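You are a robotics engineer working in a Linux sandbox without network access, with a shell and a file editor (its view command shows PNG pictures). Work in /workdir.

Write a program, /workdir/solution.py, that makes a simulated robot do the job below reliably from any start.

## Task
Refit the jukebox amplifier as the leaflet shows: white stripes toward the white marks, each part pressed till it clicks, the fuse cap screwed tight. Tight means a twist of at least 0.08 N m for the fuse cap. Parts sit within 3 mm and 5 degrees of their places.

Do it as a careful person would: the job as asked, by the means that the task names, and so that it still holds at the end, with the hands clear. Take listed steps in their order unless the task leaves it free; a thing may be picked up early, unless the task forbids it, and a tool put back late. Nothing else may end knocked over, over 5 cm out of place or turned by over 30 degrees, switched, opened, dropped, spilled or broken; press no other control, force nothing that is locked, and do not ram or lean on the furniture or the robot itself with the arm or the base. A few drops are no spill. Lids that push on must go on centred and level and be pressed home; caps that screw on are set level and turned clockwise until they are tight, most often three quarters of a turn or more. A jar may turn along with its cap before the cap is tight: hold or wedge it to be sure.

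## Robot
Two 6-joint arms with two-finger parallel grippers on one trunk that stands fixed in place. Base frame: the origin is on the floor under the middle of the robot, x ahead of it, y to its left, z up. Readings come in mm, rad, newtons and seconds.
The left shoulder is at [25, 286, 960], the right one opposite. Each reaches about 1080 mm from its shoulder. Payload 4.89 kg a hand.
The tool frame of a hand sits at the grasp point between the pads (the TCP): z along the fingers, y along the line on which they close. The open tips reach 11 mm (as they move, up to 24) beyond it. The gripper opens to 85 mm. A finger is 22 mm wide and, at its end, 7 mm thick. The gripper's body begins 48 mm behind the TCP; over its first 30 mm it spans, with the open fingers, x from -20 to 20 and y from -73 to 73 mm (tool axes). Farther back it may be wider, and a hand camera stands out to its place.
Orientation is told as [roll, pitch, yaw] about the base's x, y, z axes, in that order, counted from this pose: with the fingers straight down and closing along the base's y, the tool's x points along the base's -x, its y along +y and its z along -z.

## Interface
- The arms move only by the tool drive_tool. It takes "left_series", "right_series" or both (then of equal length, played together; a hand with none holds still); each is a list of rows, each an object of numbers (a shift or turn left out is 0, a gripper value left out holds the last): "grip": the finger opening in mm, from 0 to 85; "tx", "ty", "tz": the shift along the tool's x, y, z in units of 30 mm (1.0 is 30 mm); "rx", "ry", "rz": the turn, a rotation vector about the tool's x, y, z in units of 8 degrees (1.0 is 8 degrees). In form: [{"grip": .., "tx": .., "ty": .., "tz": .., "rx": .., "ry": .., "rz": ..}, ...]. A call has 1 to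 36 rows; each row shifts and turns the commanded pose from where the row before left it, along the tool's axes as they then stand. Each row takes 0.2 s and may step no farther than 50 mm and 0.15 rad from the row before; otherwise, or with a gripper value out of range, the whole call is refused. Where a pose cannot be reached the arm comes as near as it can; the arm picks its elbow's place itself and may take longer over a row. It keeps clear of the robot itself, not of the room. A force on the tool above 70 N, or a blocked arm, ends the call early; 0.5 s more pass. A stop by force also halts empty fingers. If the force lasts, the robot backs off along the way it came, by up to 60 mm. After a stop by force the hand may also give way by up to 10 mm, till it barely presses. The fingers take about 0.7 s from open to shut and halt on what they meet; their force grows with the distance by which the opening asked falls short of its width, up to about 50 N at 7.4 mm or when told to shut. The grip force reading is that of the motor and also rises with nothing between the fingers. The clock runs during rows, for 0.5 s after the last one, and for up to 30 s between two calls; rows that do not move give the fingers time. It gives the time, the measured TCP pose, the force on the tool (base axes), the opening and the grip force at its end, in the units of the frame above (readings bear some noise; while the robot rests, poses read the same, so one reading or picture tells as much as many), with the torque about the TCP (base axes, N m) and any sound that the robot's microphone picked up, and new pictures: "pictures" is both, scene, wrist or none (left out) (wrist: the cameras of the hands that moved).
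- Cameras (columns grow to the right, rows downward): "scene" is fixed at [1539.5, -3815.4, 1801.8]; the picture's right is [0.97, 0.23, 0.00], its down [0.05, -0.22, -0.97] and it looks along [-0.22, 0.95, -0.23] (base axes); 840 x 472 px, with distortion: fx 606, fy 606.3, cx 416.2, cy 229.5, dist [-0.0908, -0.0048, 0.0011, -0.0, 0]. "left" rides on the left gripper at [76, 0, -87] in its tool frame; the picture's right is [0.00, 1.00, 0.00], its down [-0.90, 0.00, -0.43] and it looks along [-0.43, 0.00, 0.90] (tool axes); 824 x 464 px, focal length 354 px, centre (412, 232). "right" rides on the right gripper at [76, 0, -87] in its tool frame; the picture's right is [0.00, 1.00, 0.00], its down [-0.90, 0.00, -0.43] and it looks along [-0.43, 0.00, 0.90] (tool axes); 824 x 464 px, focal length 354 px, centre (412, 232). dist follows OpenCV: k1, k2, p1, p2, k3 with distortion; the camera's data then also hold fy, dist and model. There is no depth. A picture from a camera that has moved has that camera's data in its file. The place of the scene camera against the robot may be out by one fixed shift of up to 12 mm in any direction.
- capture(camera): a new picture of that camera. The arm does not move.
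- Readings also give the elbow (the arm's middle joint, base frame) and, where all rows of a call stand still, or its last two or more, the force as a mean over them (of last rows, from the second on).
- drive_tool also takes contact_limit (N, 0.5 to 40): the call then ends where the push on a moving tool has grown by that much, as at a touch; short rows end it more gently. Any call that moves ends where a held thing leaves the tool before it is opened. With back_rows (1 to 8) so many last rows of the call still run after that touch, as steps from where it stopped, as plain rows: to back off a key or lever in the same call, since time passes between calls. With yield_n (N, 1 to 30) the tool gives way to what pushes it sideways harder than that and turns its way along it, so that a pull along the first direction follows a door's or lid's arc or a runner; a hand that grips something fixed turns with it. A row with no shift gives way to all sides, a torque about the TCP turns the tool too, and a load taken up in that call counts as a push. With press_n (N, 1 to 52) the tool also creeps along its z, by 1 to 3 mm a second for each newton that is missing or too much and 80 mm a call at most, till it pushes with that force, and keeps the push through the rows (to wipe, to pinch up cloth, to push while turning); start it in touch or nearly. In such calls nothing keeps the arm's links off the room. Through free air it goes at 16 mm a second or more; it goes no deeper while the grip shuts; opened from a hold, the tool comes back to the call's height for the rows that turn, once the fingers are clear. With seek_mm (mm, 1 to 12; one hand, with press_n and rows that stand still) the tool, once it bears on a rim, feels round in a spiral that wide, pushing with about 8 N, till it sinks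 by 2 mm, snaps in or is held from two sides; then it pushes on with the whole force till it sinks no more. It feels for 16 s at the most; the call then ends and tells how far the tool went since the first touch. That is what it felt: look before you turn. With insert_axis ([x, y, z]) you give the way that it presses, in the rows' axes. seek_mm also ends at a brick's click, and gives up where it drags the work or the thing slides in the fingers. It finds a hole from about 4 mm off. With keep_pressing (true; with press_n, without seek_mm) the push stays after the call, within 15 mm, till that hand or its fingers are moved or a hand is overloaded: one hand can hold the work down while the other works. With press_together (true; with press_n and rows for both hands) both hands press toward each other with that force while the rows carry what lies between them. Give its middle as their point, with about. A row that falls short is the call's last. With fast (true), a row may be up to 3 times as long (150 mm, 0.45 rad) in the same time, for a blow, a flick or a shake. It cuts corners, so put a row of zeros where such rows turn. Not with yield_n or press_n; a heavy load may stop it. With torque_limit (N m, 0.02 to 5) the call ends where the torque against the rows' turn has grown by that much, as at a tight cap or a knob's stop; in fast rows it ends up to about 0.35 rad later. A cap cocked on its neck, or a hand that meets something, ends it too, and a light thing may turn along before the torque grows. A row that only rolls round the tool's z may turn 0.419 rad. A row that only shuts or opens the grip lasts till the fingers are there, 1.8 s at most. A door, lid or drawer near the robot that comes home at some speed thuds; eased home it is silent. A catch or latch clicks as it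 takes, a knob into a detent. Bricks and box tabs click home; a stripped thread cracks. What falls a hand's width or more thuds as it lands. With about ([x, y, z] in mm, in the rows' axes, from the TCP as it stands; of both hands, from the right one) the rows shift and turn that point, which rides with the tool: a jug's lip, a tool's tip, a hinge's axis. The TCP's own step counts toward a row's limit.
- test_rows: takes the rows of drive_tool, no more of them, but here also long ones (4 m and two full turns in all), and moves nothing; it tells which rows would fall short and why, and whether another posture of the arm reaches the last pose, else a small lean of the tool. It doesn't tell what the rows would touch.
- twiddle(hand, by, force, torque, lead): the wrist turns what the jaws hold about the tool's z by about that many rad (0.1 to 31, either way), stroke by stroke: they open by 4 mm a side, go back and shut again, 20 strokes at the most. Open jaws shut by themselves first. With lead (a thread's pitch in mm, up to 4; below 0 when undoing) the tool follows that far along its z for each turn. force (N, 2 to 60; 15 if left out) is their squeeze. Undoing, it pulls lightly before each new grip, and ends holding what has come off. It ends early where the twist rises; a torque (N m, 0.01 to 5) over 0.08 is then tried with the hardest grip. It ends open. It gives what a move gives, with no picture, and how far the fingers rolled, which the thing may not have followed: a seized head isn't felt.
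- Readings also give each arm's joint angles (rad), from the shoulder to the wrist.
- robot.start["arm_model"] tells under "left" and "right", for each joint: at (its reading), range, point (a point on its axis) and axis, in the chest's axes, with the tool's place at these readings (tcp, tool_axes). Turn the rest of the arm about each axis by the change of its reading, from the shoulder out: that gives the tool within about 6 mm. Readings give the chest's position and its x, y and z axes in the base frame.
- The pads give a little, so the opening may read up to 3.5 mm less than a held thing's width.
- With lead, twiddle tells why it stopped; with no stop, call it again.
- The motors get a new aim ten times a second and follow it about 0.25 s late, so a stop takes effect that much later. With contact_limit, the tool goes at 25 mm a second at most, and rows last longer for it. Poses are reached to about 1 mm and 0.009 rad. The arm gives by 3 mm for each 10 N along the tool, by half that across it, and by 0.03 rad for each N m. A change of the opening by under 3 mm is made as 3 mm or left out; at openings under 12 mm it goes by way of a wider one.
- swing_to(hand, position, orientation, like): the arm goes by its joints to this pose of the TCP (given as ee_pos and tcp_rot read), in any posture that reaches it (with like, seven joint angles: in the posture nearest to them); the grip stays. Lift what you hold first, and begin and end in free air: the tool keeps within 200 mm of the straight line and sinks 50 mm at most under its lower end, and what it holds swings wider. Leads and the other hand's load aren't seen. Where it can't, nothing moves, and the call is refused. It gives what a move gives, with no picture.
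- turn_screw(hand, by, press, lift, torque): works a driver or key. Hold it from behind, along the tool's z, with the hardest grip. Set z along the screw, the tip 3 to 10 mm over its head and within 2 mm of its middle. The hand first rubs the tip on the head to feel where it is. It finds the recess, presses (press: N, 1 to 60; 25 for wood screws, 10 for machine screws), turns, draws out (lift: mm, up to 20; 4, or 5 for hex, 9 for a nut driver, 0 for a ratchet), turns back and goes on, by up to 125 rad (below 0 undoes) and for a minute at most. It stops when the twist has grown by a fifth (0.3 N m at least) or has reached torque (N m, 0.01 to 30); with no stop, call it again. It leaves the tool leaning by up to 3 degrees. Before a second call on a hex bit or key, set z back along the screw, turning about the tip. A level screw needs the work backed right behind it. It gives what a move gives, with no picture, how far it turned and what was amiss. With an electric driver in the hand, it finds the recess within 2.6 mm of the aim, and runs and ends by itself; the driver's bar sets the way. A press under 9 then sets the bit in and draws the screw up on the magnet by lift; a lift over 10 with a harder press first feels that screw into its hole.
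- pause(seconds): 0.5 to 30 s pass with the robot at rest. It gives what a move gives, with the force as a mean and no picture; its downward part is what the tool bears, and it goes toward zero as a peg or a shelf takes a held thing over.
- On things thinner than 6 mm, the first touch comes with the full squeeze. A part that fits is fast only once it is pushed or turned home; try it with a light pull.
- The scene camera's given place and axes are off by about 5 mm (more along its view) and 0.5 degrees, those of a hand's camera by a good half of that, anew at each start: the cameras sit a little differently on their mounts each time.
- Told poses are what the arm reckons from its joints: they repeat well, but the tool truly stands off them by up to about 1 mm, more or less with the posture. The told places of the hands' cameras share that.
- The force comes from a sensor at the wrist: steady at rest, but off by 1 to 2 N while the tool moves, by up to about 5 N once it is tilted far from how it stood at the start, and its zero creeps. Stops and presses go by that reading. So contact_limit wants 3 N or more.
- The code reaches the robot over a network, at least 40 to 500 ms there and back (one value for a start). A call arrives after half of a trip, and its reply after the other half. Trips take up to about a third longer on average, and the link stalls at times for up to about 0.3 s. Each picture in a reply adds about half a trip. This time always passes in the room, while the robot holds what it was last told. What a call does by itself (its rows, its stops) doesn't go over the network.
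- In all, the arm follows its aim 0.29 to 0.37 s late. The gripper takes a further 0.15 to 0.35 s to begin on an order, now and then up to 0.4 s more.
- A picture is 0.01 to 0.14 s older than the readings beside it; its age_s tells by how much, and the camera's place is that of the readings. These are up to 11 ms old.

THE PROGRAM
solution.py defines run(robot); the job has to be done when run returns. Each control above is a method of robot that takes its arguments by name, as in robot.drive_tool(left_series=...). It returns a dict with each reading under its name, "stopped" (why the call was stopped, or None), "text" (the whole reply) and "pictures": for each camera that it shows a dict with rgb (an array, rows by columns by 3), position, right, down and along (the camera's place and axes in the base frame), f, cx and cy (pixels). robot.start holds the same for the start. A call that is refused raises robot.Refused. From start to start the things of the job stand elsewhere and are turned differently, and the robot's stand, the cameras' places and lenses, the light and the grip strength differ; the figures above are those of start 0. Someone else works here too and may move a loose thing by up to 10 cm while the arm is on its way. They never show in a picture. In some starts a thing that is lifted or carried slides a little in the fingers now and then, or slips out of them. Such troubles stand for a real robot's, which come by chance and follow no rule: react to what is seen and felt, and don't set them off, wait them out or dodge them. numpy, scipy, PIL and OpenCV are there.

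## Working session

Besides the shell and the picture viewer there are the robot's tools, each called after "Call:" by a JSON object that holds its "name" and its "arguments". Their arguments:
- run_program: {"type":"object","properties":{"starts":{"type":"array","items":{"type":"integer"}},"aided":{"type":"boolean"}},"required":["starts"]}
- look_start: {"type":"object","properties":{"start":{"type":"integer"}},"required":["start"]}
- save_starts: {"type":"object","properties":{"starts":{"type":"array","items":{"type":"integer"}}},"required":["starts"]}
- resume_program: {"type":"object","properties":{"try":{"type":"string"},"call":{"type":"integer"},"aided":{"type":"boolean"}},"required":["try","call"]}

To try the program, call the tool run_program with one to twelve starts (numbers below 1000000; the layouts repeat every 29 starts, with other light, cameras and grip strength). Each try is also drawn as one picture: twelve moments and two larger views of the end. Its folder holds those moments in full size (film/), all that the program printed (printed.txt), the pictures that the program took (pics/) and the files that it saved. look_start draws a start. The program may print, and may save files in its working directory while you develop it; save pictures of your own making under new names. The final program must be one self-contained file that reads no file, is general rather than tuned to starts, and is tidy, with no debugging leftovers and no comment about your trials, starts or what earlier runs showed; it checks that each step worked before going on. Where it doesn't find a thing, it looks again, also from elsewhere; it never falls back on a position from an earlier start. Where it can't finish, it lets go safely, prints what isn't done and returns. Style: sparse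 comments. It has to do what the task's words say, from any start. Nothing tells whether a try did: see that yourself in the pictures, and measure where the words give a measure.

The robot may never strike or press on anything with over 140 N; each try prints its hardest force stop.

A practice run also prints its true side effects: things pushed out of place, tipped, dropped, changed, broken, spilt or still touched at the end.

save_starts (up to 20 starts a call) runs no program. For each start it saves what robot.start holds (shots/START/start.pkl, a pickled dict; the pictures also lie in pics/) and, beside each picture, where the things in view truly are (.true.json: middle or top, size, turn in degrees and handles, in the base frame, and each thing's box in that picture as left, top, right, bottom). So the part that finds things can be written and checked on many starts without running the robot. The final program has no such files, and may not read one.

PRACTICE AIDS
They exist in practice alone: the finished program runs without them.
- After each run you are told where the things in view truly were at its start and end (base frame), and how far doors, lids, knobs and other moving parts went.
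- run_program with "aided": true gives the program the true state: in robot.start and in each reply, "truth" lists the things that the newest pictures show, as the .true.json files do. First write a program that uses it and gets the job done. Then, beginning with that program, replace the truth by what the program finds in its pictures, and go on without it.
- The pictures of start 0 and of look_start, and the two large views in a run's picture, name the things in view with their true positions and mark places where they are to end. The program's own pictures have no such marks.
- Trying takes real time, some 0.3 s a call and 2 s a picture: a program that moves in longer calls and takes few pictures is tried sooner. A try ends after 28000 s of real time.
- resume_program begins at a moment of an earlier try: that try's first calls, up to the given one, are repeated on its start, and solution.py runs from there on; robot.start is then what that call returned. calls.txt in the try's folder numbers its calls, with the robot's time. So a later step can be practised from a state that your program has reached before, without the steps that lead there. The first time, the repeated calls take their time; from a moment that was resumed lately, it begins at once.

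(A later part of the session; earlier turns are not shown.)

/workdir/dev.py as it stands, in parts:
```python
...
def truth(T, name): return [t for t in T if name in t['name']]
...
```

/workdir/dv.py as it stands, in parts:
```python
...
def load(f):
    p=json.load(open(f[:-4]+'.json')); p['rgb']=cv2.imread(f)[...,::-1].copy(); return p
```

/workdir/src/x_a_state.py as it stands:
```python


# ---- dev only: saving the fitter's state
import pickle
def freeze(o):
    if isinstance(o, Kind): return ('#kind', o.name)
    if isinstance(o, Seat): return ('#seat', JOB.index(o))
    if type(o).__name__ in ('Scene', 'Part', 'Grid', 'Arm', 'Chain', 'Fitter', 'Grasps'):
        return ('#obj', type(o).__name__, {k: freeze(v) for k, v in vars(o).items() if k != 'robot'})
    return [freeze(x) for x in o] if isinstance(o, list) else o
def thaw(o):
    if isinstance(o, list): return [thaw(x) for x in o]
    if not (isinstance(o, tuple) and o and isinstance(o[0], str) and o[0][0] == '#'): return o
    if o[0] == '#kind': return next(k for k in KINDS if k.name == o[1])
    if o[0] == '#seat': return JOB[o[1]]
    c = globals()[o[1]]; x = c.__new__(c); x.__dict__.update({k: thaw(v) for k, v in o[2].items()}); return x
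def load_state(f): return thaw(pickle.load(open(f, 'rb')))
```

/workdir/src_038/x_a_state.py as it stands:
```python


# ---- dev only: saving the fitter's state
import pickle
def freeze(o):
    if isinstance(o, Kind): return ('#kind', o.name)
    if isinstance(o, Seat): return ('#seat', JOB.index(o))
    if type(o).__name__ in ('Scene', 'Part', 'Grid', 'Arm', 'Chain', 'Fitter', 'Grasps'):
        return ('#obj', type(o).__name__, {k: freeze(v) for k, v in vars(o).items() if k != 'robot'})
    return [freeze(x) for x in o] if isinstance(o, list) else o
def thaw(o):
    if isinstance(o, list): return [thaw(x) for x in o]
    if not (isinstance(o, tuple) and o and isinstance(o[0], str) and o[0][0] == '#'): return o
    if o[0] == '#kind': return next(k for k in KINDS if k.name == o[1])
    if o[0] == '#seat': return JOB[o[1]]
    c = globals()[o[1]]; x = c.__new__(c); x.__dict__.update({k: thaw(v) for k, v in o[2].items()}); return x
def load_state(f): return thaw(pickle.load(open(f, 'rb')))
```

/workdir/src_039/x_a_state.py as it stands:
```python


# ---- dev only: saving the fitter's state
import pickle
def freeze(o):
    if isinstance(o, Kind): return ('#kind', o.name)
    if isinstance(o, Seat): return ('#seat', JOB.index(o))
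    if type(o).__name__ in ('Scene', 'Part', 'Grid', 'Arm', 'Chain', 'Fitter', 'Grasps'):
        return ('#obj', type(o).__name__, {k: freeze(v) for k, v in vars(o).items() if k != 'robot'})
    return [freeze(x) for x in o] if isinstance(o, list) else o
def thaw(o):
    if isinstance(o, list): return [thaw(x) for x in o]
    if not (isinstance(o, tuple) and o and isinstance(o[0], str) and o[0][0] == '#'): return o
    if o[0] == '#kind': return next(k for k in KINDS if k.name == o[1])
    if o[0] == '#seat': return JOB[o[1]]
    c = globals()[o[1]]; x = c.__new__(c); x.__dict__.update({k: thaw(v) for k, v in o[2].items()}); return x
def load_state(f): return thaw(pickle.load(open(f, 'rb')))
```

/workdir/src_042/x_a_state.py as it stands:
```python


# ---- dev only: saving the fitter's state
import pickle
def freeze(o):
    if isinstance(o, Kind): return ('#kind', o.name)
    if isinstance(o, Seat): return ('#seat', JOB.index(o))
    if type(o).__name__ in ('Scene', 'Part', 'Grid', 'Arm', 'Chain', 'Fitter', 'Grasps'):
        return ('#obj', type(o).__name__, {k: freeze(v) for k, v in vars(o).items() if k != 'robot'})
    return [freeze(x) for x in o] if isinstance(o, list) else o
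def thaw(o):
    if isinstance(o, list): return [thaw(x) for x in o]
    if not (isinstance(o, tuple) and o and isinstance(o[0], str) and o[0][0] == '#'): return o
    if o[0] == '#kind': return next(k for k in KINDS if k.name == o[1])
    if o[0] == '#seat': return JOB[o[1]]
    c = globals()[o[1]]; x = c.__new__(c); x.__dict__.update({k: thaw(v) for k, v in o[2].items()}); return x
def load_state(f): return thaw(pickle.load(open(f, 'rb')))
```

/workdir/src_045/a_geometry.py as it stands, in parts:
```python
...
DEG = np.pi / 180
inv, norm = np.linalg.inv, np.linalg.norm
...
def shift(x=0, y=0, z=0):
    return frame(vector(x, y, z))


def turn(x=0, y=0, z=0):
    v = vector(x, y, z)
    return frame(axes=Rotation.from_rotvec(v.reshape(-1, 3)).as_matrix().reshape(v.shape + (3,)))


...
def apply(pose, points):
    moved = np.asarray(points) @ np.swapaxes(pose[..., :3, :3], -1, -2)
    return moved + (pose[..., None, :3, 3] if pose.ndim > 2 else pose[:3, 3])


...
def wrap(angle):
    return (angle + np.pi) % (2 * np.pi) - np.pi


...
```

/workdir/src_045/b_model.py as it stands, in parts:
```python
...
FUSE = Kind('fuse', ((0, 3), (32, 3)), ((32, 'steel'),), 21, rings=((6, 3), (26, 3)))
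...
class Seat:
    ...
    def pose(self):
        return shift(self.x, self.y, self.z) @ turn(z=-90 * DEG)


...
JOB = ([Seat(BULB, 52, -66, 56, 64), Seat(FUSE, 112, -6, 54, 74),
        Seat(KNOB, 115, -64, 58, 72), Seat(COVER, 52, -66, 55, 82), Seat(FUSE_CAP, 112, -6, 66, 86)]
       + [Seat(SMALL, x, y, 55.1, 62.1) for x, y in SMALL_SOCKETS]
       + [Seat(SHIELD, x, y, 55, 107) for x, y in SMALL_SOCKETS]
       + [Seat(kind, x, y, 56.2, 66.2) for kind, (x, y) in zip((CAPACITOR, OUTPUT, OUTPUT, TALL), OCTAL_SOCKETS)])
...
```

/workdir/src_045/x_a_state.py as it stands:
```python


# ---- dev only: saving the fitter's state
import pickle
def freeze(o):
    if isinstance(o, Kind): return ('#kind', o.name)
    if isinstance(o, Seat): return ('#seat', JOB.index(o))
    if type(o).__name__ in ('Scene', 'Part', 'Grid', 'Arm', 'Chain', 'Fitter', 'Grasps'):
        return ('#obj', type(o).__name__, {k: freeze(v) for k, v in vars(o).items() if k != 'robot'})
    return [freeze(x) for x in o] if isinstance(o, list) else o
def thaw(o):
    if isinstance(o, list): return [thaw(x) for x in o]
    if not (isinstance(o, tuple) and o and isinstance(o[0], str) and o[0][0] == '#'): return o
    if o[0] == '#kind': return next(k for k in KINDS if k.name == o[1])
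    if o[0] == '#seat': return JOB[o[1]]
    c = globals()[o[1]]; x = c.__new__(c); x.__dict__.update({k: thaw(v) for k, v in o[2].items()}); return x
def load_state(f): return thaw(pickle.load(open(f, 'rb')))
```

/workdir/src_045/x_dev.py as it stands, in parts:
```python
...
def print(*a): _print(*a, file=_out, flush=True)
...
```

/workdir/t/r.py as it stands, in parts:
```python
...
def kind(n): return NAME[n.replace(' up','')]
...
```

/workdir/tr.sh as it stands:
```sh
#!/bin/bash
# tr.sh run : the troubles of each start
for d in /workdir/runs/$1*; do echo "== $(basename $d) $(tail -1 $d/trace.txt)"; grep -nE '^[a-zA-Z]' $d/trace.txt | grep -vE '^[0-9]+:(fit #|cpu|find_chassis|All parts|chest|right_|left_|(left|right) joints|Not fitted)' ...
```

Call:
{"name": "run_program", "arguments": {"starts": [30,35,36,37,48,63,87,72,53,57], "aided": true}}

```text
start 30: the program ran to its end; ended at 1979 s after 872 calls; force stops 0; side effects: none; picture: runs/045_start30/film.png
truly, at the start (base frame, mm): amplifier chassis middle [748.0, -22.0, 787.0], turned -42.0 degrees; cartridge fuse middle [807.0, -304.0, 750.0], turned -45.0 degrees; small valve middle [1004.0, -224.0, 740.0], turned -31.0 degrees; valve shield middle [553.0, 197.0, 744.0], turned 94.0 degrees; small valve middle [957.0, -196.0, 740.0], turned -42.0 degrees; valve shield middle [546.0, -199.0, 744.0], turned 36.0 degrees; small valve middle [712.0, -237.0, 740.0], turned -10.0 degrees; valve shield middle [545.0, -67.0, 744.0], turned 26.0 degrees; capacitor middle [844.0, -442.0, 747.0], turned 23.0 degrees; tall valve middle [674.0, -183.0, 750.0], turned -143.0 degrees; output valve middle [688.0, -360.0, 746.0], turned -141.0 degrees; output valve middle [707.0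, -306.0, 746.0], turned -122.0 degrees; fuse cap middle [487.0, 60.0, 742.0], turned -64.0 degrees; pilot bulb middle [933.0, -449.0, 735.0], turned -30.0 degrees; volume knob middle [603.0, -120.0, 740.0], turned -84.0 degrees; amplifier leaflet middle [925.0, 112.0, 863.0], turned -45.0 degrees
truly, at the end (base frame, mm): amplifier chassis middle [748.0, -22.0, 787.0], turned -42.0 degrees; small valve middle [657.0, -26.0, 811.0], turned -26.0 degrees; valve shield middle [698.0, -63.0, 815.0], turned -117.0 degrees; small valve middle [616.0, 10.0, 811.0], turned -71.0 degrees; valve shield middle [616.0, 10.0, 815.0], turned -156.0 degrees; small valve middle [698.0, -63.0, 811.0], turned -32.0 degrees; valve shield middle [657.0, -26.0, 815.0], turned -137.0 degrees; capacitor middle [794.0, 29.0, 825.0], turned -41.0 degrees; tall valve middle [670.0, 48.0, 839.0], turned -41.0 degrees; output valve middle [774.0, -45.0, 830.0], turned -41.0 degrees; output valve middle [722.0, 2.0, 830.0], turned -41.0 degrees; fuse cap middle [828.0, -100.0, 809.0], turned -51.0 degrees; lamp cover middle [743.0, -106.0, 804.0], turned -87.0 degrees; volume knob middle [792.0, -146.0, 798.0], turned -176.0 degrees
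fitted 15

start 35: the program ran to its end; ended at 2526 s after 1031 calls; force stops 0; side effects: none; picture: runs/045_start35/film.png
truly, at the start (base frame, mm): amplifier chassis middle [794.0, 131.0, 787.0], turned -46.0 degrees; cartridge fuse middle [828.0, -159.0, 750.0], turned -45.0 degrees; small valve middle [754.0, -40.0, 740.0], turned 110.0 degrees; valve shield middle [632.0, -10.0, 744.0], turned 173.0 degrees; small valve middle [1010.0, -65.0, 740.0], turned 125.0 degrees; valve shield middle [605.0, 325.0, 744.0], turned -84.0 degrees; small valve middle [800.0, -249.0, 740.0], turned -112.0 degrees; valve shield middle [539.0, 150.0, 744.0], turned -63.0 degrees; capacitor middle [1002.0, -161.0, 777.0], turned -25.0 degrees; tall valve middle [758.0, -186.0, 750.0], turned 74.0 degrees; output valve middle [939.0, -36.0, 746.0], turned 48.0 degrees; output valve middle [987.0, 31.0, 746.0], turned 65.0 degrees; fuse cap middle [685.0, -76.0, 742.0], turned 36.0 degrees; pilot bulb middle [661.0, -117.0, 735.0], turned 145.0 degrees; lamp cover middle [525.0, 52.0, 741.0], turned 167.0 degrees; volume knob middle [573.0, 259.0, 740.0], turned 179.0 degrees
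truly, at the end (base frame, mm): amplifier chassis middle [788.0, 133.0, 787.0], turned -48.0 degrees; small valve middle [660.0, 180.0, 811.0], turned 10.0 degrees; valve shield middle [733.0, 97.0, 815.0], turned 107.0 degrees; small valve middle [733.0, 97.0, 811.0], turned 125.0 degrees; valve shield middle [660.0, 180.0, 815.0], turned 167.0 degrees; small valve middle [697.0, 139.0, 811.0], turned -163.0 degrees; valve shield middle [697.0, 139.0, 815.0], turned 82.0 degrees; capacitor middle [840.0, 178.0, 826.0], turned -48.0 degrees; tall valve middle [718.0, 211.0, 839.0], turned -48.0 degrees; output valve middle [811.0, 106.0, 830.0], turned -51.0 degrees; output valve middle [764.0, 159.0, 830.0], turned -49.0 degrees; fuse cap middle [858.0, 45.0, 809.0], turned -176.0 degrees; lamp cover middle [773.0, 50.0, 804.0], turned -84.0 degrees; volume knob middle [816.0, 4.0, 798.0], turned -58.0 degrees
fitted 15

start 36: the program ran to its end; ended at 2182 s after 909 calls; force stops 0; side effects: none; picture: runs/045_start36/film.png
truly, at the start (base frame, mm): amplifier chassis middle [724.0, -18.0, 787.0], turned -45.0 degrees; cartridge fuse middle [755.0, -301.0, 750.0], turned -43.0 degrees; small valve middle [615.0, -235.0, 740.0], turned -163.0 degrees; valve shield middle [515.0, 85.0, 744.0], turned 23.0 degrees; small valve middle [790.0, -407.0, 740.0], turned -47.0 degrees; valve shield middle [577.0, 135.0, 744.0], turned -27.0 degrees; small valve middle [941.0, -168.0, 740.0], turned -17.0 degrees; valve shield middle [533.0, -92.0, 744.0], turned -136.0 degrees; capacitor middle [896.0, -98.0, 747.0], turned 109.0 degrees; tall valve middle [704.0, -394.0, 750.0], turned -139.0 degrees; output valve middle [605.0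, -162.0, 746.0], turned -176.0 degrees; output valve middle [884.0, -425.0, 746.0], turned -78.0 degrees; fuse cap middle [520.0, -190.0, 742.0], turned 44.0 degrees; pilot bulb middle [674.0, -258.0, 735.0], turned 83.0 degrees; amplifier leaflet middle [872.0, 160.0, 863.0], turned -44.0 degrees; valve block middle [838.0, -292.0, 739.0], turned -43.0 degrees
truly, at the end (base frame, mm): amplifier chassis middle [725.0, -18.0, 787.0], turned -45.0 degrees; small valve middle [633.0, -18.0, 811.0], turned 3.0 degrees; valve shield middle [633.0, -18.0, 815.0], turned 115.0 degrees; small valve middle [672.0, -56.0, 811.0], turned -15.0 degrees; valve shield middle [672.0, -56.0, 815.0], turned -110.0 degrees; small valve middle [594.0, 21.0, 811.0], turned -145.0 degrees; valve shield middle [594.0, 21.0, 815.0], turned 52.0 degrees; capacitor middle [773.0, 30.0, 825.0], turned -45.0 degrees; tall valve middle [650.0, 56.0, 839.0], turned -44.0 degrees; output valve middle [700.0, 6.0, 830.0], turned -45.0 degrees; output valve middle [749.0, -43.0, 830.0], turned -45.0 degrees; fuse cap middle [800.0, -102.0, 809.0], turned -161.0 degrees; lamp cover middle [715.0, -102.0, 804.0], turned 62.0 degrees; volume knob middle [761.0, -145.0, 798.0], turned -71.0 degrees
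fitted 15

start 37: the program ran to its end; ended at 2190 s after 958 calls; force stops 0; side effects: none; picture: runs/045_start37/film.png
truly, at the start (base frame, mm): amplifier chassis middle [717.0, 83.0, 787.0], turned -49.0 degrees; cartridge fuse middle [774.0, -232.0, 750.0], turned -45.0 degrees; small valve middle [805.0, -400.0, 740.0], turned -34.0 degrees; valve shield middle [459.0, 91.0, 744.0], turned 166.0 degrees; small valve middle [985.0, -200.0, 740.0], turned -76.0 degrees; valve shield middle [392.0, 9.0, 744.0], turned 75.0 degrees; small valve middle [691.0, -273.0, 740.0], turned -38.0 degrees; valve shield middle [453.0, 222.0, 744.0], turned -94.0 degrees; capacitor middle [773.0, -310.0, 747.0], turned -137.0 degrees; tall valve middle [940.0, -133.0, 750.0], turned 170.0 degrees; output valve middle [603.0, -130.0, 746.0], turned -77.0 degrees; output valve middle [571.0, -3.0, 746.0], turned -173.0 degrees; fuse cap middle [523.0, -89.0, 742.0], turned 165.0 degrees; pilot bulb middle [782.0, -114.0, 735.0], turned -54.0 degrees; volume knob middle [711.0, -154.0, 740.0], turned -136.0 degrees; amplifier leaflet middle [890.0, 218.0, 863.0], turned -45.0 degrees
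truly, at the end (base frame, mm): amplifier chassis middle [717.0, 83.0, 787.0], turned -49.0 degrees; small valve middle [626.0, 90.0, 811.0], turned -169.0 degrees; valve shield middle [662.0, 49.0, 815.0], turned 96.0 degrees; small valve middle [662.0, 49.0, 811.0], turned 132.0 degrees; valve shield middle [590.0, 132.0, 815.0], turned 178.0 degrees; small valve middle [590.0, 132.0, 811.0], turned 96.0 degrees; valve shield middle [626.0, 90.0, 815.0], turned 73.0 degrees; capacitor middle [769.0, 127.0, 825.0], turned -50.0 degrees; tall valve middle [648.0, 162.0, 839.0], turned -50.0 degrees; output valve middle [694.0, 109.0, 830.0], turned -50.0 degrees; output valve middle [740.0, 56.0, 830.0], turned -50.0 degrees; fuse cap middle [785.0, -6.0, 809.0], turned 35.0 degrees; lamp cover middle [701.0, 0.0, 804.0], turned 90.0 degrees; volume knob middle [743.0, -46.0, 798.0], turned 146.0 degrees
fitted 15

start 48: the program ran to its end; ended at 1876 s after 834 calls; force stops 0; side effects: none; picture: runs/045_start48/film.png
truly, at the start (base frame, mm): amplifier chassis middle [808.0, -23.0, 787.0], turned -48.0 degrees; cartridge fuse middle [828.0, -301.0, 750.0], turned -45.0 degrees; small valve middle [812.0, -336.0, 740.0], turned -146.0 degrees; valve shield middle [705.0, 170.0, 744.0], turned 14.0 degrees; small valve middle [705.0, -146.0, 740.0], turned -76.0 degrees; valve shield middle [564.0, -64.0, 744.0], turned 56.0 degrees; small valve middle [910.0, -465.0, 740.0], turned 116.0 degrees; valve shield middle [555.0, 26.0, 744.0], turned -129.0 degrees; capacitor middle [1045.0, -148.0, 747.0], turned 132.0 degrees; tall valve middle [1016.0, -200.0, 750.0], turned 80.0 degrees; output valve middle [737.0, -306.0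, 746.0], turned 56.0 degrees; output valve middle [624.0, -221.0, 746.0], turned 80.0 degrees; fuse cap middle [656.0, -101.0, 742.0], turned 24.0 degrees; lamp cover middle [462.0, -52.0, 741.0], turned 128.0 degrees; volume knob middle [549.0, 129.0, 740.0], turned -98.0 degrees
truly, at the end (base frame, mm): amplifier chassis middle [808.0, -23.0, 787.0], turned -48.0 degrees; small valve middle [754.0, -59.0, 811.0], turned 15.0 degrees; valve shield middle [717.0, -18.0, 815.0], turned -78.0 degrees; small valve middle [680.0, 23.0, 811.0], turned -39.0 degrees; valve shield middle [754.0, -59.0, 815.0], turned -3.0 degrees; small valve middle [717.0, -18.0, 811.0], turned -122.0 degrees; valve shield middle [680.0, 23.0, 815.0], turned 48.0 degrees; capacitor middle [858.0, 22.0, 825.0], turned -47.0 degrees; tall valve middle [738.0, 55.0, 839.0], turned -48.0 degrees; output valve middle [785.0, 3.0, 830.0], turned -49.0 degrees; output valve middle [831.0, -49.0, 830.0], turned -49.0 degrees; lamp cover middle [793.0, -106.0, 804.0], turned -170.0 degrees; volume knob middle [837.0, -152.0, 798.0], turned 48.0 degrees
fitted 15

start 63: the program ran to its end; ended at 2115 s after 865 calls; force stops 0; side effects: none; picture: runs/045_start63/film.png
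truly, at the start (base frame, mm): amplifier chassis middle [789.0, 77.0, 787.0], turned 140.0 degrees; cartridge fuse middle [832.0, -226.0, 750.0], turned -42.0 degrees; small valve middle [781.0, -195.0, 740.0], turned 16.0 degrees; valve shield middle [653.0, -166.0, 744.0], turned 27.0 degrees; small valve middle [1085.0, -180.0, 740.0], turned 87.0 degrees; valve shield middle [519.0, 178.0, 744.0], turned -153.0 degrees; small valve middle [1049.0, -150.0, 740.0], turned -113.0 degrees; valve shield middle [401.0, 142.0, 744.0], turned -132.0 degrees; capacitor middle [974.0, -385.0, 747.0], turned -19.0 degrees; tall valve middle [828.0, -319.0, 750.0], turned 44.0 degrees; output valve middle [697.0, -47.0, 746.0], turned -174.0 degrees; output valve middle [586.0, -112.0, 746.0], turned 105.0 degrees; fuse cap middle [583.0, 81.0, 742.0], turned 171.0 degrees; pilot bulb middle [524.0, 2.0, 735.0], turned -31.0 degrees; lamp cover middle [596.0, -13.0, 741.0], turned -64.0 degrees; volume knob middle [664.0, 289.0, 740.0], turned 91.0 degrees
truly, at the end (base frame, mm): amplifier chassis middle [789.0, 77.0, 787.0], turned 140.0 degrees; small valve middle [838.0, 120.0, 811.0], turned 90.0 degrees; valve shield middle [922.0, 49.0, 815.0], turned -59.0 degrees; small valve middle [880.0, 84.0, 811.0], turned -111.0 degrees; valve shield middle [880.0, 84.0, 815.0], turned 21.0 degrees; small valve middle [922.0, 49.0, 811.0], turned -134.0 degrees; valve shield middle [838.0, 120.0, 815.0], turned -135.0 degrees; capacitor middle [746.0, 25.0, 825.0], turned 140.0 degrees; tall valve middle [870.0, 10.0, 839.0], turned 139.0 degrees; output valve middle [763.0, 100.0, 830.0], turned 139.0 degrees; output valve middle [816.0, 55.0, 830.0], turned 139.0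 degrees; fuse cap middle [708.0, 154.0, 809.0], turned -87.0 degrees; lamp cover middle [792.0, 161.0, 804.0], turned -26.0 degrees; volume knob middle [743.0, 200.0, 798.0], turned 175.0 degrees
fitted 15

start 87: the program ran to its end; ended at 2083 s after 783 calls; force stops 0; side effects: none; picture: runs/045_start87/film.png
truly, at the start (base frame, mm): amplifier chassis middle [752.0, 80.0, 787.0], turned -45.0 degrees; cartridge fuse middle [793.0, -194.0, 750.0], turned -45.0 degrees; small valve middle [834.0, -319.0, 740.0], turned 178.0 degrees; valve shield middle [416.0, 179.0, 744.0], turned -18.0 degrees; small valve middle [763.0, -262.0, 740.0], turned 83.0 degrees; valve shield middle [611.0, 220.0, 744.0], turned 115.0 degrees; small valve middle [930.0, -291.0, 740.0], turned -65.0 degrees; valve shield middle [578.0, -3.0, 744.0], turned -72.0 degrees; capacitor middle [896.0, -371.0, 747.0], turned 72.0 degrees; tall valve middle [682.0, -141.0, 750.0], turned 121.0 degrees; output valve middle [1004.0, -118.0, 746.0], turned -57.0 degrees; output valve middle [651.0, -48.0, 746.0], turned -17.0 degrees; fuse cap middle [453.0, 27.0, 742.0], turned 22.0 degrees; pilot bulb middle [739.0, -211.0, 735.0], turned -77.0 degrees; lamp cover middle [555.0, 79.0, 741.0], turned -46.0 degrees; volume knob middle [590.0, -101.0, 740.0], turned -2.0 degrees
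truly, at the end (base frame, mm): amplifier chassis middle [752.0, 80.0, 787.0], turned -45.0 degrees; small valve middle [660.0, 81.0, 811.0], turned 56.0 degrees; valve shield middle [699.0, 42.0, 815.0], turned -50.0 degrees; small valve middle [622.0, 119.0, 811.0], turned -165.0 degrees; valve shield middle [622.0, 119.0, 815.0], turned -21.0 degrees; small valve middle [699.0, 42.0, 811.0], turned -35.0 degrees; valve shield middle [660.0, 81.0, 815.0], turned 110.0 degrees; capacitor middle [800.0, 128.0, 825.0], turned -44.0 degrees; tall valve middle [677.0, 154.0, 839.0], turned -44.0 degrees; output valve middle [776.0, 55.0, 830.0], turned -48.0 degrees; output valve middle [727.0, 105.0, 830.0], turned -45.0 degrees; fuse cap middle [827.0, -4.0, 809.0], turned 106.0 degrees; lamp cover middle [742.0, -4.0, 804.0], turned -76.0 degrees; volume knob middle [788.0, -47.0, 798.0], turned -32.0 degrees
fitted 15

start 72: the program ran to its end; ended at 2725 s after 1063 calls; force stops 0; side effects: none; picture: runs/045_start72/film.png
truly, at the start (base frame, mm): amplifier chassis middle [741.0, 76.0, 787.0], turned -45.0 degrees; cartridge fuse middle [793.0, -194.0, 750.0], turned -45.0 degrees; small valve middle [1033.0, -170.0, 740.0], turned -10.0 degrees; valve shield middle [621.0, -123.0, 744.0], turned -112.0 degrees; valve shield middle [613.0, 323.0, 744.0], turned 153.0 degrees; small valve middle [943.0, -324.0, 740.0], turned 71.0 degrees; valve shield middle [529.0, 36.0, 744.0], turned 36.0 degrees; capacitor middle [786.0, -312.0, 747.0], turned -130.0 degrees; tall valve middle [918.0, -147.0, 791.0], turned -75.0 degrees; output valve middle [672.0, -214.0, 746.0], turned -176.0 degrees; output valve middle [930.0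, -23.0, 746.0], turned -80.0 degrees; fuse cap middle [593.0, -17.0, 742.0], turned 124.0 degrees; pilot bulb middle [770.0, -228.0, 735.0], turned 140.0 degrees; volume knob middle [495.0, 132.0, 740.0], turned 80.0 degrees; round dog treat middle [909.0, -400.0, 736.0], turned -45.0 degrees; valve block middle [875.0, -190.0, 739.0], turned -45.0 degrees
truly, at the end (base frame, mm): amplifier chassis middle [741.0, 76.0, 787.0], turned -45.0 degrees; valve shield middle [650.0, 76.0, 815.0], turned 125.0 degrees; small valve middle [650.0, 76.0, 811.0], turned 144.0 degrees; valve shield middle [689.0, 38.0, 815.0], turned 87.0 degrees; small valve middle [689.0, 38.0, 811.0], turned 38.0 degrees; valve shield middle [611.0, 115.0, 815.0], turned -65.0 degrees; capacitor middle [790.0, 124.0, 825.0], turned -45.0 degrees; tall valve middle [667.0, 150.0, 839.0], turned -45.0 degrees; output valve middle [766.0, 52.0, 830.0], turned -44.0 degrees; output valve middle [716.0, 101.0, 830.0], turned -45.0 degrees; fuse cap middle [817.0, -7.0, 809.0], turned -7.0 degrees; lamp cover middle [732.0, -7.0, 804.0], turned -124.0 degrees; volume knob middle [778.0, -50.0, 798.0], turned 138.0 degrees
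fitted 15

start 53: the program ran to its end; ended at 2532 s after 1062 calls; force stops 0; side effects: none; picture: runs/045_start53/film.png
truly, at the start (base frame, mm): amplifier chassis middle [747.0, 159.0, 787.0], turned 136.0 degrees; cartridge fuse middle [828.0, -159.0, 750.0], turned -45.0 degrees; small valve middle [800.0, -67.0, 740.0], turned 39.0 degrees; valve shield middle [657.0, 377.0, 744.0], turned 36.0 degrees; small valve middle [1014.0, -114.0, 740.0], turned 24.0 degrees; valve shield middle [568.0, -12.0, 744.0], turned 89.0 degrees; small valve middle [942.0, 12.0, 740.0], turned 3.0 degrees; valve shield middle [617.0, 79.0, 744.0], turned -86.0 degrees; capacitor middle [949.0, -332.0, 747.0], turned -104.0 degrees; tall valve middle [746.0, -192.0, 750.0], turned 54.0 degrees; output valve middle [712.0, -57.0, 746.0], turned -80.0 degrees; output valve middle [634.0, -90.0, 746.0], turned -88.0 degrees; fuse cap middle [589.0, 282.0, 742.0], turned -113.0 degrees; pilot bulb middle [543.0, 84.0, 735.0], turned -118.0 degrees; lamp cover middle [601.0, 426.0, 741.0], turned 86.0 degrees; volume knob middle [526.0, 236.0, 740.0], turned -54.0 degrees
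truly, at the end (base frame, mm): amplifier chassis middle [747.0, 159.0, 787.0], turned 136.0 degrees; small valve middle [838.0, 160.0, 811.0], turned 82.0 degrees; valve shield middle [838.0, 160.0, 815.0], turned 21.0 degrees; small valve middle [798.0, 198.0, 811.0], turned -101.0 degrees; valve shield middle [798.0, 198.0, 815.0], turned 22.0 degrees; small valve middle [877.0, 122.0, 811.0], turned 138.0 degrees; valve shield middle [877.0, 122.0, 815.0], turned 112.0 degrees; capacitor middle [699.0, 110.0, 825.0], turned 136.0 degrees; tall valve middle [822.0, 86.0, 839.0], turned 136.0 degrees; output valve middle [772.0, 134.0, 830.0], turned 136.0 degrees; output valve middle [721.0, 183.0, 830.0], turned 137.0 degrees; fuse cap middle [670.0, 240.0, 809.0], turned -28.0 degrees
fitted 15

start 57: the program ran to its end; ended at 1899 s after 806 calls; force stops 0; side effects: none; picture: runs/045_start57/film.png
truly, at the start (base frame, mm): amplifier chassis middle [775.0, 86.0, 787.0], turned -50.0 degrees; cartridge fuse middle [798.0, -194.0, 750.0], turned -47.0 degrees; small valve middle [570.0, -36.0, 740.0], turned 67.0 degrees; valve shield middle [684.0, -58.0, 744.0], turned 46.0 degrees; small valve middle [998.0, -163.0, 740.0], turned 11.0 degrees; valve shield middle [547.0, 87.0, 744.0], turned -65.0 degrees; small valve middle [738.0, -107.0, 740.0], turned -99.0 degrees; valve shield middle [415.0, 82.0, 744.0], turned 16.0 degrees; capacitor middle [623.0, -90.0, 747.0], turned -135.0 degrees; tall valve middle [726.0, -260.0, 750.0], turned 99.0 degrees; output valve middle [878.0, -100.0, 782.0], turned -2.0 degrees; output valve middle [996.0, -34.0, 746.0], turned 28.0 degrees; fuse cap middle [582.0, 353.0,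 742.0], turned -146.0 degrees; pilot bulb middle [779.0, -341.0, 735.0], turned 112.0 degrees; lamp cover middle [577.0, 220.0, 741.0], turned 97.0 degrees; volume knob middle [579.0, -140.0, 740.0], turned 152.0 degrees
truly, at the end (base frame, mm): amplifier chassis middle [775.0, 86.0, 787.0], turned -50.0 degrees; small valve middle [684.0, 94.0, 811.0], turned -135.0 degrees; valve shield middle [649.0, 136.0, 815.0], turned 31.0 degrees; valve shield middle [684.0, 94.0, 815.0], turned -6.0 degrees; small valve middle [649.0, 136.0, 811.0], turned -175.0 degrees; valve shield middle [720.0, 52.0, 815.0], turned 85.0 degrees; capacitor middle [827.0, 129.0, 825.0], turned -50.0 degrees; tall valve middle [707.0, 166.0, 839.0], turned -50.0 degrees; output valve middle [798.0, 59.0, 830.0], turned -50.0 degrees; output valve middle [752.0, 112.0, 830.0], turned -50.0 degrees; lamp cover middle [758.0, 3.0, 804.0], turned -125.0 degrees; volume knob middle [800.0, -44.0, 798.0], turned 18.0 degrees
fitted 15
```

```bash
cd /workdir && cp -r src src_045 && bash tr.sh 045 140
```

```text
== 045_start30 cpu 210 clock 1978.7
5:pilot bulb: the fingers missed it
237:tall valve: it is not where it was seen
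== 045_start35 cpu 288 clock 2526.2
235:output valve: something is in the way
238:output valve: it is not where it was seen
== 045_start36 cpu 316 clock 2182.0
140:valve shield: it is not where it was seen
176:capacitor: it is not where it was seen
== 045_start37 cpu 237 clock 2189.8
52:lamp cover: it is not where it was seen
124:small valve: something is in the way
== 045_start48 cpu 175 clock 1875.7
== 045_start53 cpu 266 clock 2532.4
13:pilot bulb: the part slipped out
168:valve shield: it is not where it was seen
246:output valve: it has slid in the fingers
269:tall valve: no clear way for the right arm
== 045_start57 cpu 180 clock 1899.4
185:output valve: it is not where it was seen
== 045_start63 cpu 174 clock 2115.3
247:tall valve: it has slid in the fingers
== 045_start72 cpu 383 clock 2724.4
6:pilot bulb: the fingers missed it
15:pilot bulb: it is not where it was seen
== 045_start87 cpu 183 clock 2082.6
```

```bash
cd /workdir; sed -n 192,300p runs/045_start35/trace.txt | cut -c1-150; grep -h "pop\|All parts" runs/045*/trace.txt | cut -c1-100
```

```text
    stripe -4.1
 inspect #631-646 7s right w 34.4 foot [10.2  0.2 76.5] axis [-15.1  -0.2 -55.3]
    sockets [-0.8 -0.3] err [ 0.1 -0.4 -0.3] tilt 0/0 yaw -138/-49.0
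   #651 r {'contact_limit': 3.5} z 870.8 F [0.0, 0.0, 0.3] w 34.4    the force on the tool changed by as much as 
  push #652-656 0s z -4.7 F [-1.2 -0.8  8.2]
 lower #647-656 1s z 5.3 F [-1.2 -0.8  8.2]
   #662 r {} z 856.7 F [-1.7, -0.7, 32.3] w 34.4 snap  None
 push #657-665 0s z -5.5 F [ 1.1  1.1 11.6]
    stripe -1.0
    stripe 0.3
  stripe_error #668-675 0s -0.4 err [-1.1 -1.5 -1.1] tilt 0/3 yaw -48/-48.0
 line_up #668-675 0s 
fit #549-675 22s ===== capacitor
 locate #676-684 1s 0.46 err [ 1.2 -0.4 -0.9] tilt 90/91 yaw -149/65.0
 plan_pick #685-684 27s c 2.0 right p105 s42 w30 play 16
    still 0.59 err [ 1.2 -0.4 -0.9] tilt 90/91 yaw -149/65.0
 hold #693-693 0s right w 29.6 foot [-40.3   0.   11.9] axis [55.3 -0.  15. ]
    fit_held 0.78 moved [-0.9  0.2  0.7] err [ 0.9 -0.  -1. ] tilt 59/59 yaw -6/117.0
  hold #703-703 0s left w 29.6 foot [-0.9 -0.  79. ] axis [ -0.1   0.  -57.3]
 hand_over #695-705 1s 
    fit_held 0.53 moved [-0.2 -0.1  1.2] err [-0.   0.1 -0.7] tilt 36/36 yaw -98/-21.0
    stripe -0.6
 inspect #706-725 2s left w 29.6 foot [-0.9 -0.2 80.2] axis [ -0.3   0.1 -57.3]
    sockets [ 0.5 -0.5] err [ 0.4 -0.3 -0.1] tilt 0/0 yaw -138/-49.0
   #730 l {'contact_limit': 3.5} z 867.1 F [0.2, -0.4, 1.3] w 29.6    the force on the tool changed by as much as 
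 lower #726-730 0s z 1.1 F [ 0.2 -0.4  1.3]
   #733 l {} z 865.8 F [-6.8, 2.8, 27.8] w 29.6 snap  None
 push #731-735 0s z -0.2 F [ 1.7 -0.2  9.9]
    stripe -0.2
    stripe 0.3
  stripe_error #738-742 0s 0.0 err [ 0.8 -0.5 -0.1] tilt 0/0 yaw -48/-49.0
 line_up #738-742 0s 
fit #676-742 33s ===== output valve
 locate #743-747 1s 0.49 err [ 0.5 -1.2 -1.7] tilt 89/91 yaw -42/48.0
 plan_pick #748-747 10s 
   #751 l {'contact_limit': 3} z 785.2 F [0.8, -0.6, 2.1] w 0.0    the force on the tool changed by as much as 
 drag #748-755 0s 
 take_stock #756-777 11s table 729.7, 2 parts []
 locate #778-781 1s 0.51 err [ 0.7 -2.  -1.6] tilt 89/92 yaw -34/49.0
 plan_pick #782-781 10s c 4.3 right p105 s44 w30 play 5
    still 0.59 err [ 0.7 -2.  -1.6] tilt 89/92 yaw -34/49.0
   #785 r {'contact_limit': 6} z 769.5 F [-0.4, -0.1, 1.3] w 35.1    the force on the tool changed by as much as 
   #786 r {'contact_limit': 6} z 769.5 F [-0.4, -0.5, 1.2] w 35.1    the force on the tool changed by as much as 
output valve: something is in the way
 follow_chassis #789-795 0s [788.  132.3 729.7] -48.4 true [([788.0, 133.0, 787.0], -48.0)]
 take_stock #796-814 16s table 729.7, 2 parts [('output valve', 435)]
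output valve: it is not where it was seen
 follow_chassis #821-824 0s [788.  132.3 729.7] -48.4 true [([788.0, 133.0, 787.0], -48.0)]
 take_stock #825-839 10s table 729.7, 2 parts [('output valve', 170)]
output valve: it is not where it was seen
 follow_chassis #841-844 0s [788.  132.3 729.7] -48.4 true [([788.0, 133.0, 787.0], -48.0)]
 take_stock #845-868 26s table 729.7, 2 parts []
 locate #869-873 1s 0.50 err [ 0.8 -1.9 -1.4] tilt 89/92 yaw -51/49.0
 plan_pick #874-873 8s c 7.7 left p120 s57 w30 play 5
    still 0.60 err [ 0.8 -1.9 -1.4] tilt 89/92 yaw -51/49.0
   #878 l {'contact_limit': 6} z 768.0 F [0.3, -0.9, 2.2] w 35.5    the force on the tool changed by as much as 
 hold #880-880 0s left w 29.6 foot [-50.6   0.   -2. ] axis [49.5 -0.  28.8]
    fit_held 0.71 moved [-0.8  0.   0.1] err [ 1.5 -2.3 -0.6] tilt 53/55 yaw -55/16.0
  hold #892-892 0s right w 30.0 foot [-8.4 -0.  82. ] axis [  7.9   0.  -56.8]
 hand_over #882-894 1s 
    fit_held 0.48 moved [-0.2  0.1  0.3] err [-1.9 -1.1 -2. ] tilt 71/73 yaw 135/-117.0
    stripe 6.4
 inspect #895-910 2s right w 29.6 foot [-8.3  0.2 82.3] axis [  7.5  -0.2 -56.8]
 hand_over #911-910 1s 
    fit_held 0.58 moved [1.1 0.  1.4] err [ 0.2 -0.1 -0. ] tilt 46/45 yaw 46/154.0
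  hold #921-921 0s left w 29.2 foot [40.5 -0.  13.4] axis [-57.3   0.   -0.2]
 hand_over #911-923 1s 
    fit_held 0.65 moved [-1.5 -0.3 -0.4] err [-1.3 -0.4  1. ] tilt 64/63 yaw -43/87.0
  hold #931-931 0s right w 29.6 foot [ 8.9 -0.  86.5] axis [ -8.1   0.  -56.7]
 hand_over #924-933 2s 
    fit_held 0.69 moved [1.2 0.2 0.2] err [ 0.3 -1.4 -0.5] tilt 81/81 yaw 138/159.0
    stripe -1.9
 inspect #934-948 2s right w 29.6 foot [10.1  0.4 86.8] axis [ -8.1  -0.3 -56.7]
    sockets 0 err [ 0.6 -0.9 -0.1] tilt 0/1 yaw -138/-51.0
   #956 r {'contact_limit': 3.5} z 874.3 F [-0.4, -0.9, 2.0] w 29.6    the force on the tool changed by as much as 
 lower #949-956 1s z 1.1 F [-0.4 -0.9  2. ]
   #959 r {} z 872.8 F [-5.1, -3.1, 23.8] w 29.6 snap  None
 push #957-962 0s z -0.4 F [1.6 1.1 7.5]
    stripe -0.8
    stripe -1.4
  stripe_error #965-969 0s -1.1 err [ 0.3  0.2 -0.1] tilt 0/0 yaw -48/-51.0
 line_up #965-969 0s 
fit #743-969 108s ===== output valve
 locate #970-973 1s 0.46 err [-0.1 -0.2 -0.3] tilt 83/85 yaw 173/74.0
 plan_pick #974-973 10s c 2.4 right p105 s25 w32 play 16
    still 0.40 err [-0.1 -0.2 -0.3] tilt 83/85 yaw 173/74.0
 hold #978-978 0s right w 32.6 foot [-23.3   0.   15.3] axis [55.3 -0.  15. ]
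    fit_held 0.56 moved [0. 0. 2.] err [ 1.3  0.7 -1.2] tilt 45/45 yaw 57/-85.0
  hold #990-990 0s left w 42.2 foot [ 0.6  0.  81.3] axis [ -0.3  -0.  -57.3]
 hand_over #980-992 1s 
    fit_held 0.52 moved [1.6 0.1 0.4] err [ 0.2 -0.1 -0.9] tilt 39/39 yaw 45/-104.0
    stripe -1.3
 inspect #993-1011 2s left w 42.2 foot [ 2.6  0.  81.7] axis [ -0.6   0.1 -57.3]
    sockets [-0.   0.7] err [-0.6  0.6 -1. ] tilt 0/1 yaw -138/-48.0
   #1017 l {'contact_limit': 3.5} z 868.1 F [1.1, -0.4, 1.5] w 42.2    the force on the tool changed by as much as 
 lower #1012-1017 1s z 0.5 F [ 1.1 -0.4  1.5]
   #1020 l {} z 866.2 F [-8.6, -0.8, 28.6] w 42.2 snap  None
 push #1018-1022 0s z -1.4 F [ 0.5 -2.4  8.8]
    stripe 1.5
    stripe -0.5
  stripe_error #1025-1030 1s 0.5 err [ 0.3 -0.2 -0.1] tilt 0/0 yaw -48/-48.0
 line_up #1025-1030 1s 
fit #970-1030 15s ===== tall valve
All parts are fitted.
cpu 288 clock 2526.2
All parts are fitted.
All parts are fitted.
All parts are fitted.
   #877 l {} z 864.6 F [0.4, 1.7, 0.7] w 30.0 pop  None
All parts are fitted.
   #764 l {} z 871.1 F [0.9, 0.6, 1.7] w 29.6 pop  None
All parts are fitted.
   #1049 l {} z 869.6 F [-0.6, 1.7, 2.6] w 41.6 pop  None
All parts are fitted.
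All parts are fitted.
All parts are fitted.
All parts are fitted.
All parts are fitted.
```

```bash
cd /workdir && cat > t/final.py <<'E'
from dev import *
import collections
rows=collections.defaultdict(list)
for pat in sys.argv[1:]:
  for d in sorted(glob.glob('/workdir/runs/'+pat+'*')):
    L=pickle.load(open(d+'/log.pkl','rb')); last={}
    C=None
    for l in L:
        T=l['truth'] or []
        for t in truth(T,'chassis'): C=shift(*t['centre'][:2],730)@turn(z=t['yaw']*DEG); cy=t['yaw']
        if C is None: continue
        for k,seat in enumerate(JOB):
            if k>l['seat'] or (k==l['seat'] and (l['loads'] or l['tag'][-1] not in('stripe_error','height_of'))): continue
            c=apply(C@seat.pose(),[0,0,seat.kind.length/2])
            for t in truth(T,'cartridge' if seat.kind is FUSE else seat.kind.name):
                if norm(t['centre']-c)<12: last[k]=(apply(inv(C),t['centre'])-apply(inv(C),c),t['tilt'],wrap((t['yaw']-cy)*DEG)/DEG if seat.kind.keyed else 0)
    for k,(e,tilt,yaw) in last.items():
        rows[JOB[k].kind.name].append((*e,tilt,yaw))
        if np.hypot(tilt,yaw)>2.9 or norm(e)>2: print(os.path.basename(d),JOB[k].kind.name,e.round(1),tilt,round(yaw,1))
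for k,r in rows.items():
    r=np.array(r); print(k,len(r),'mean',r.mean(0).round(1),'max',np.abs(r).max(0).round(1))
E
./py t/final.py 038 039 042 045
```

```text
Traceback (most recent call last):
  File "/workdir/t/final.py", line 13, in <module>
    if k>l['seat'] or (k==l['seat'] and (l['loads'] or l['tag'][-1] not in('stripe_error','height_of'))): continue
                                                       ~~~~~~~~^^^^
IndexError: tuple index out of range
```

```bash
cd /workdir && sed -i "s/l\['tag'\]\[-1\] not in('stripe_error','height_of')/not {'stripe_error','height_of'}\&set(l['tag'])/" t/final.py && ./py t/final.py 038 039 042 045
```

```text
045_start35 capacitor [1.4 0.8 0.8] 3 0.0
045_start35 output valve [ 0.5 -1.  -0.2] 0 -3.0
045_start87 output valve [-0.4 -0.7 -0.2] 0 -3.0
pilot bulb 39 mean [0.1 0.1 0.  0.  0. ] max [1.  0.9 0.  0.  0. ]
fuse 39 mean [ 0. -0.  0.  0.  0.] max [1.  1.6 0.  0.  0. ]
volume knob 39 mean [ 0. -0.  0.  0.  0.] max [1.4 1.5 0.  0.  0. ]
lamp cover 39 mean [-0.  -0.   0.5  0.   0. ] max [1.6 0.9 0.5 0.  0. ]
fuse cap 39 mean [0.  0.  0.5 0.  0. ] max [0.8 1.6 0.5 0.  0. ]
small valve 111 mean [ 0.   0.  -0.1  0.   0. ] max [1.6 1.8 0.1 0.  0. ]
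valve shield 107 mean [0. 0. 0. 0. 0.] max [1.6 1.8 0.  0.  0. ]
capacitor 35 mean [ 0.3  0.1 -0.2  0.6  0.2] max [1.4 1.  0.8 3.  2. ]
output valve 69 mean [-0.   0.  -0.2  0.  -0.1] max [0.5 1.1 0.2 0.  3. ]
tall valve 34 mean [ 0.   0.1 -0.2  0.   0.2] max [1.1 1.7 0.2 0.  2. ]
```

```bash
cd /workdir && for d in runs/038* runs/039* runs/042* runs/045*; do awk -v d=$(basename $d) '/inspect/{i=$0} /push #/{p=$0} /stripe_error/{s=$0} /press_on_top/{t="TOP"} /^fit #/{ if ($0~/capacitor/) {sub(/.*axis/,"",i); sub(/.* z /,"",p); sub(/F.*/,"",p); sub(/.*tilt/,"",s); print d, i, "z",p, s, t}; t=""}' $d/trace.txt; done
```

```text
038_start14  [  0.9   0.  -57.3] z -0.5   0/1 yaw -45/-43.0 
038_start24  [  0.3   0.  -57.3] z 0.4   0/1 yaw 136/137.0 
038_start28  [ -0.1  -0.2 -57.3] z -0.7   0/1 yaw -50/-48.0 
038_start3  [  0.   -0.3 -57.3] z 1.4   0/1 yaw -41/-40.0 
038_start38  [  0.4  -0.1 -57.3] z -0.5   0/0 yaw -44/-45.0 
038_start39  [  0.1  -0.1 -57.3] z -1.7   0/1 yaw -49/-48.0 
038_start41  [  0.8  -0.1 -57.3] z 0.3   0/0 yaw -46/-46.0 
038_start42  [ -0.1  -0.  -57.3] z -0.3   0/0 yaw -47/-46.0 
038_start52  [  0.1   0.1 -57.3] z -1.0   0/0 yaw -49/-49.0 
039_start45  [ -4.8  -0.  -57.1] z 0.4   0/0 yaw -41/-42.0 
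039_start47  [ -0.   -0.1 -57.3] z 0.1   0/1 yaw -44/-44.0 
039_start50  [ -0.2   0.  -57.3] z 0.5   0/1 yaw -48/-48.0 
039_start51  [ -0.4  -0.  -57.3] z 0.5   0/1 yaw -47/-47.0 
039_start55  [ -0.1   0.3 -57.3] z -0.9   0/0 yaw -48/-48.0 
039_start56  [ -0.2   0.2 -57.3] z 0.1   0/0 yaw -44/-44.0 
039_start60  [ -0.4  -0.3 -57.3] z -0.5   0/0 yaw -44/-44.0 
042_start40  [ -0.2  -0.  -57.3] z -0.9   0/1 yaw -92/-91.0 
042_start44  [  0.4   0.2 -57.3] z -0.6   0/1 yaw 133/132.0 
042_start46  [ -0.1   0.  -57.3] z -0.8   0/0 yaw -47/-48.0 
042_start49  [  1.2   0.3 -57.3] z 0.1   0/0 yaw -95/-94.0 
042_start54  [  0.5   0.  -57.3] z 0.0   0/1 yaw -43/-44.0 
042_start56  [ -0.1  -0.1 -57.3] z 0.2   0/1 yaw -44/-45.0 
042_start58  [  0.3   0.2 -57.3] z -0.9   0/1 yaw -45/-45.0 
042_start60  [ -0.3   0.1 -57.3] z -0.5   0/0 yaw -44/-42.0 
042_start62  [ -0.5   0.2 -57.3] z -0.9   0/1 yaw 134/134.0 
045_start30  [  0.8   0.2 -57.3] z -0.7   0/1 yaw -42/-41.0 
045_start35  [-15.1  -0.2 -55.3] z -5.5   0/3 yaw -48/-48.0 
045_start36  [  0.6   0.1 -57.3] z 0.3   0/0 yaw -45/-45.0 
045_start37  [ -0.4  -0.1 -57.3] z -1.1   0/2 yaw -49/-50.0 
045_start48  [ -1.6   0.1 -57.3] z 0.0   0/0 yaw -48/-47.0 
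045_start53  [ -0.3  -0.1 -57.3] z -0.6   0/0 yaw 136/136.0 
045_start57  [  0.    0.  -57.3] z 0.6   0/0 yaw -50/-50.0 
045_start63  [ -0.   -0.2 -57.3] z -0.6   0/1 yaw 140/140.0 
045_start72  [  0.5  -0.2 -57.3] z 0.3   0/3 yaw -45/-45.0 
045_start87  [ -0.4  -0.2 -57.3] z 0.4   0/1 yaw -45/-44.0 
```

```bash
cd /workdir && for s in 72 37; do grep -B16 "===== capacitor" runs/045_start$s/trace.txt | cut -c1-140; echo; done; grep -B12 -A10 "pop " runs/045_start53/trace.txt | cut -c1-140
```

```text
    stripe -3.9
 inspect #823-838 2s left w 34.0 foot [-0.1  0.2 72.7] axis [  0.5  -0.2 -57.3]
    sockets [0.1 0.1] err [-0.9  0.6  0.7] tilt 0/0 yaw -135/-48.0
   #843 l {'contact_limit': 3.5} z 867.8 F [0.0, 0.3, -1.3] w 33.6    the force on the tool changed by as much as 
  push #844-846 0s z -4.0 F [-1.7  1.6  7.7]
 lower #839-846 0s z 6.5 F [-1.7  1.6  7.7]
   #850 l {} z 859.1 F [-2.4, 2.0, 32.8] w 33.6 snap  None
 push #847-853 0s z 0.3 F [ 4.1 -0.2  6.2]
    stripe -3.0
    stripe -2.9
  stripe_error #856-860 0s -2.9 err [-2.   0.4  0.1] tilt 0/3 yaw -45/-48.0
  hold #868-868 0s left w 33.6 foot [ 0.8  0.  74.1] axis [  0.4  -0.  -57.3]
    stripe -0.2
    stripe 1.3
  stripe_error #873-879 0s 0.5 err [-2.   0.4  0.1] tilt 0/3 yaw -45/-45.0
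 line_up #856-879 1s 
fit #799-879 13s ===== capacitor

    fit_held 0.76 moved [-0.8 -0.1  0.9] err [ 0.2 -0.5 -0.4] tilt 70/69 yaw 168/-120.0
  hold #715-715 0s left w 34.4 foot [ 1.4 -0.  73. ] axis [ -0.3   0.  -57.3]
 hand_over #708-717 1s 
    fit_held 0.70 moved [ 0.6  0.1 -0.8] err [-0.9 -0.5 -0.3] tilt 41/40 yaw -135/-55.0
    stripe 0.8
 inspect #718-732 2s left w 34.4 foot [ 2.   0.2 72.2] axis [ -0.4  -0.1 -57.3]
    sockets [ 0.6 -0.4] err [-0.1 -1.1 -0. ] tilt 0/0 yaw -139/-49.0
   #741 l {'contact_limit': 3.5} z 866.2 F [0.0, 1.4, -0.5] w 34.4    the force on the tool changed by as much as 
  push #742-744 0s z -4.3 F [-1.3  1.7  8. ]
 lower #733-744 1s z 4.4 F [-1.3  1.7  8. ]
   #747 l {} z 857.9 F [-4.7, 1.6, 26.3] w 34.4 snap  None
 push #745-749 0s z -1.1 F [1.1 1.3 8. ]
    stripe -1.9
    stripe -1.7
  stripe_error #752-756 0s -1.8 err [-0.9 -0.5  0.8] tilt 0/2 yaw -49/-50.0
 line_up #752-756 0s 
fit #694-756 10s ===== capacitor

    sockets 0 err [-0.4 -1.4  0.6] tilt 0/0 yaw 46/137.0
   #1001 l {'contact_limit': 3.5} z 874.7 F [-0.4, 1.4, 0.8] w 41.6    the force on the tool changed by as much as 
  push #1002-1007 0s z -1.7 F [-0.3  2.4  7. ]
   #1008 l {'press_n': 10, 'seek_mm': 4} z 874.5 F [-1.3, 8.7, 7.5] w 41.6  [1.6, -0.7, -0.1] None
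 lower #997-1008 0s z 5.7 F [-1.3  8.7  7.5]
   #1009 l {} z 872.8 F [-8.8, 10.6, 13.3] w 41.6 snap  None
 push #1009-1011 0s z 4.0 F [-1.8  3.9  6.5]
 follow_chassis #1014-1039 4s [746.7 158.4 731.3] 136.1 true [([747.0, 159.0, 787.0], 136.0)]
    stripe 3.8
    stripe 3.0
  stripe_error #1040-1044 0s 3.4 err [ 0.3 -0.5  1.5] tilt 0/0 yaw 136/140.0
  hold #1048-1048 0s left w 41.6 foot [-2.3  0.  82.1] axis [  0.8  -0.  -57.3]
   #1049 l {} z 869.6 F [-0.6, 1.7, 2.6] w 41.6 pop  None
   #1050 l {} z 869.7 F [1.9, -0.8, -4.6] w 41.6 snap  None
    stripe 0.5
    stripe 0.1
  stripe_error #1053-1058 1s 0.3 err [ 0.3 -0.5  1.5] tilt 0/0 yaw 136/136.0
 line_up #1040-1058 1s 
fit #944-1058 32s ===== tall valve
All parts are fitted.
cpu 266 clock 2532.4
```

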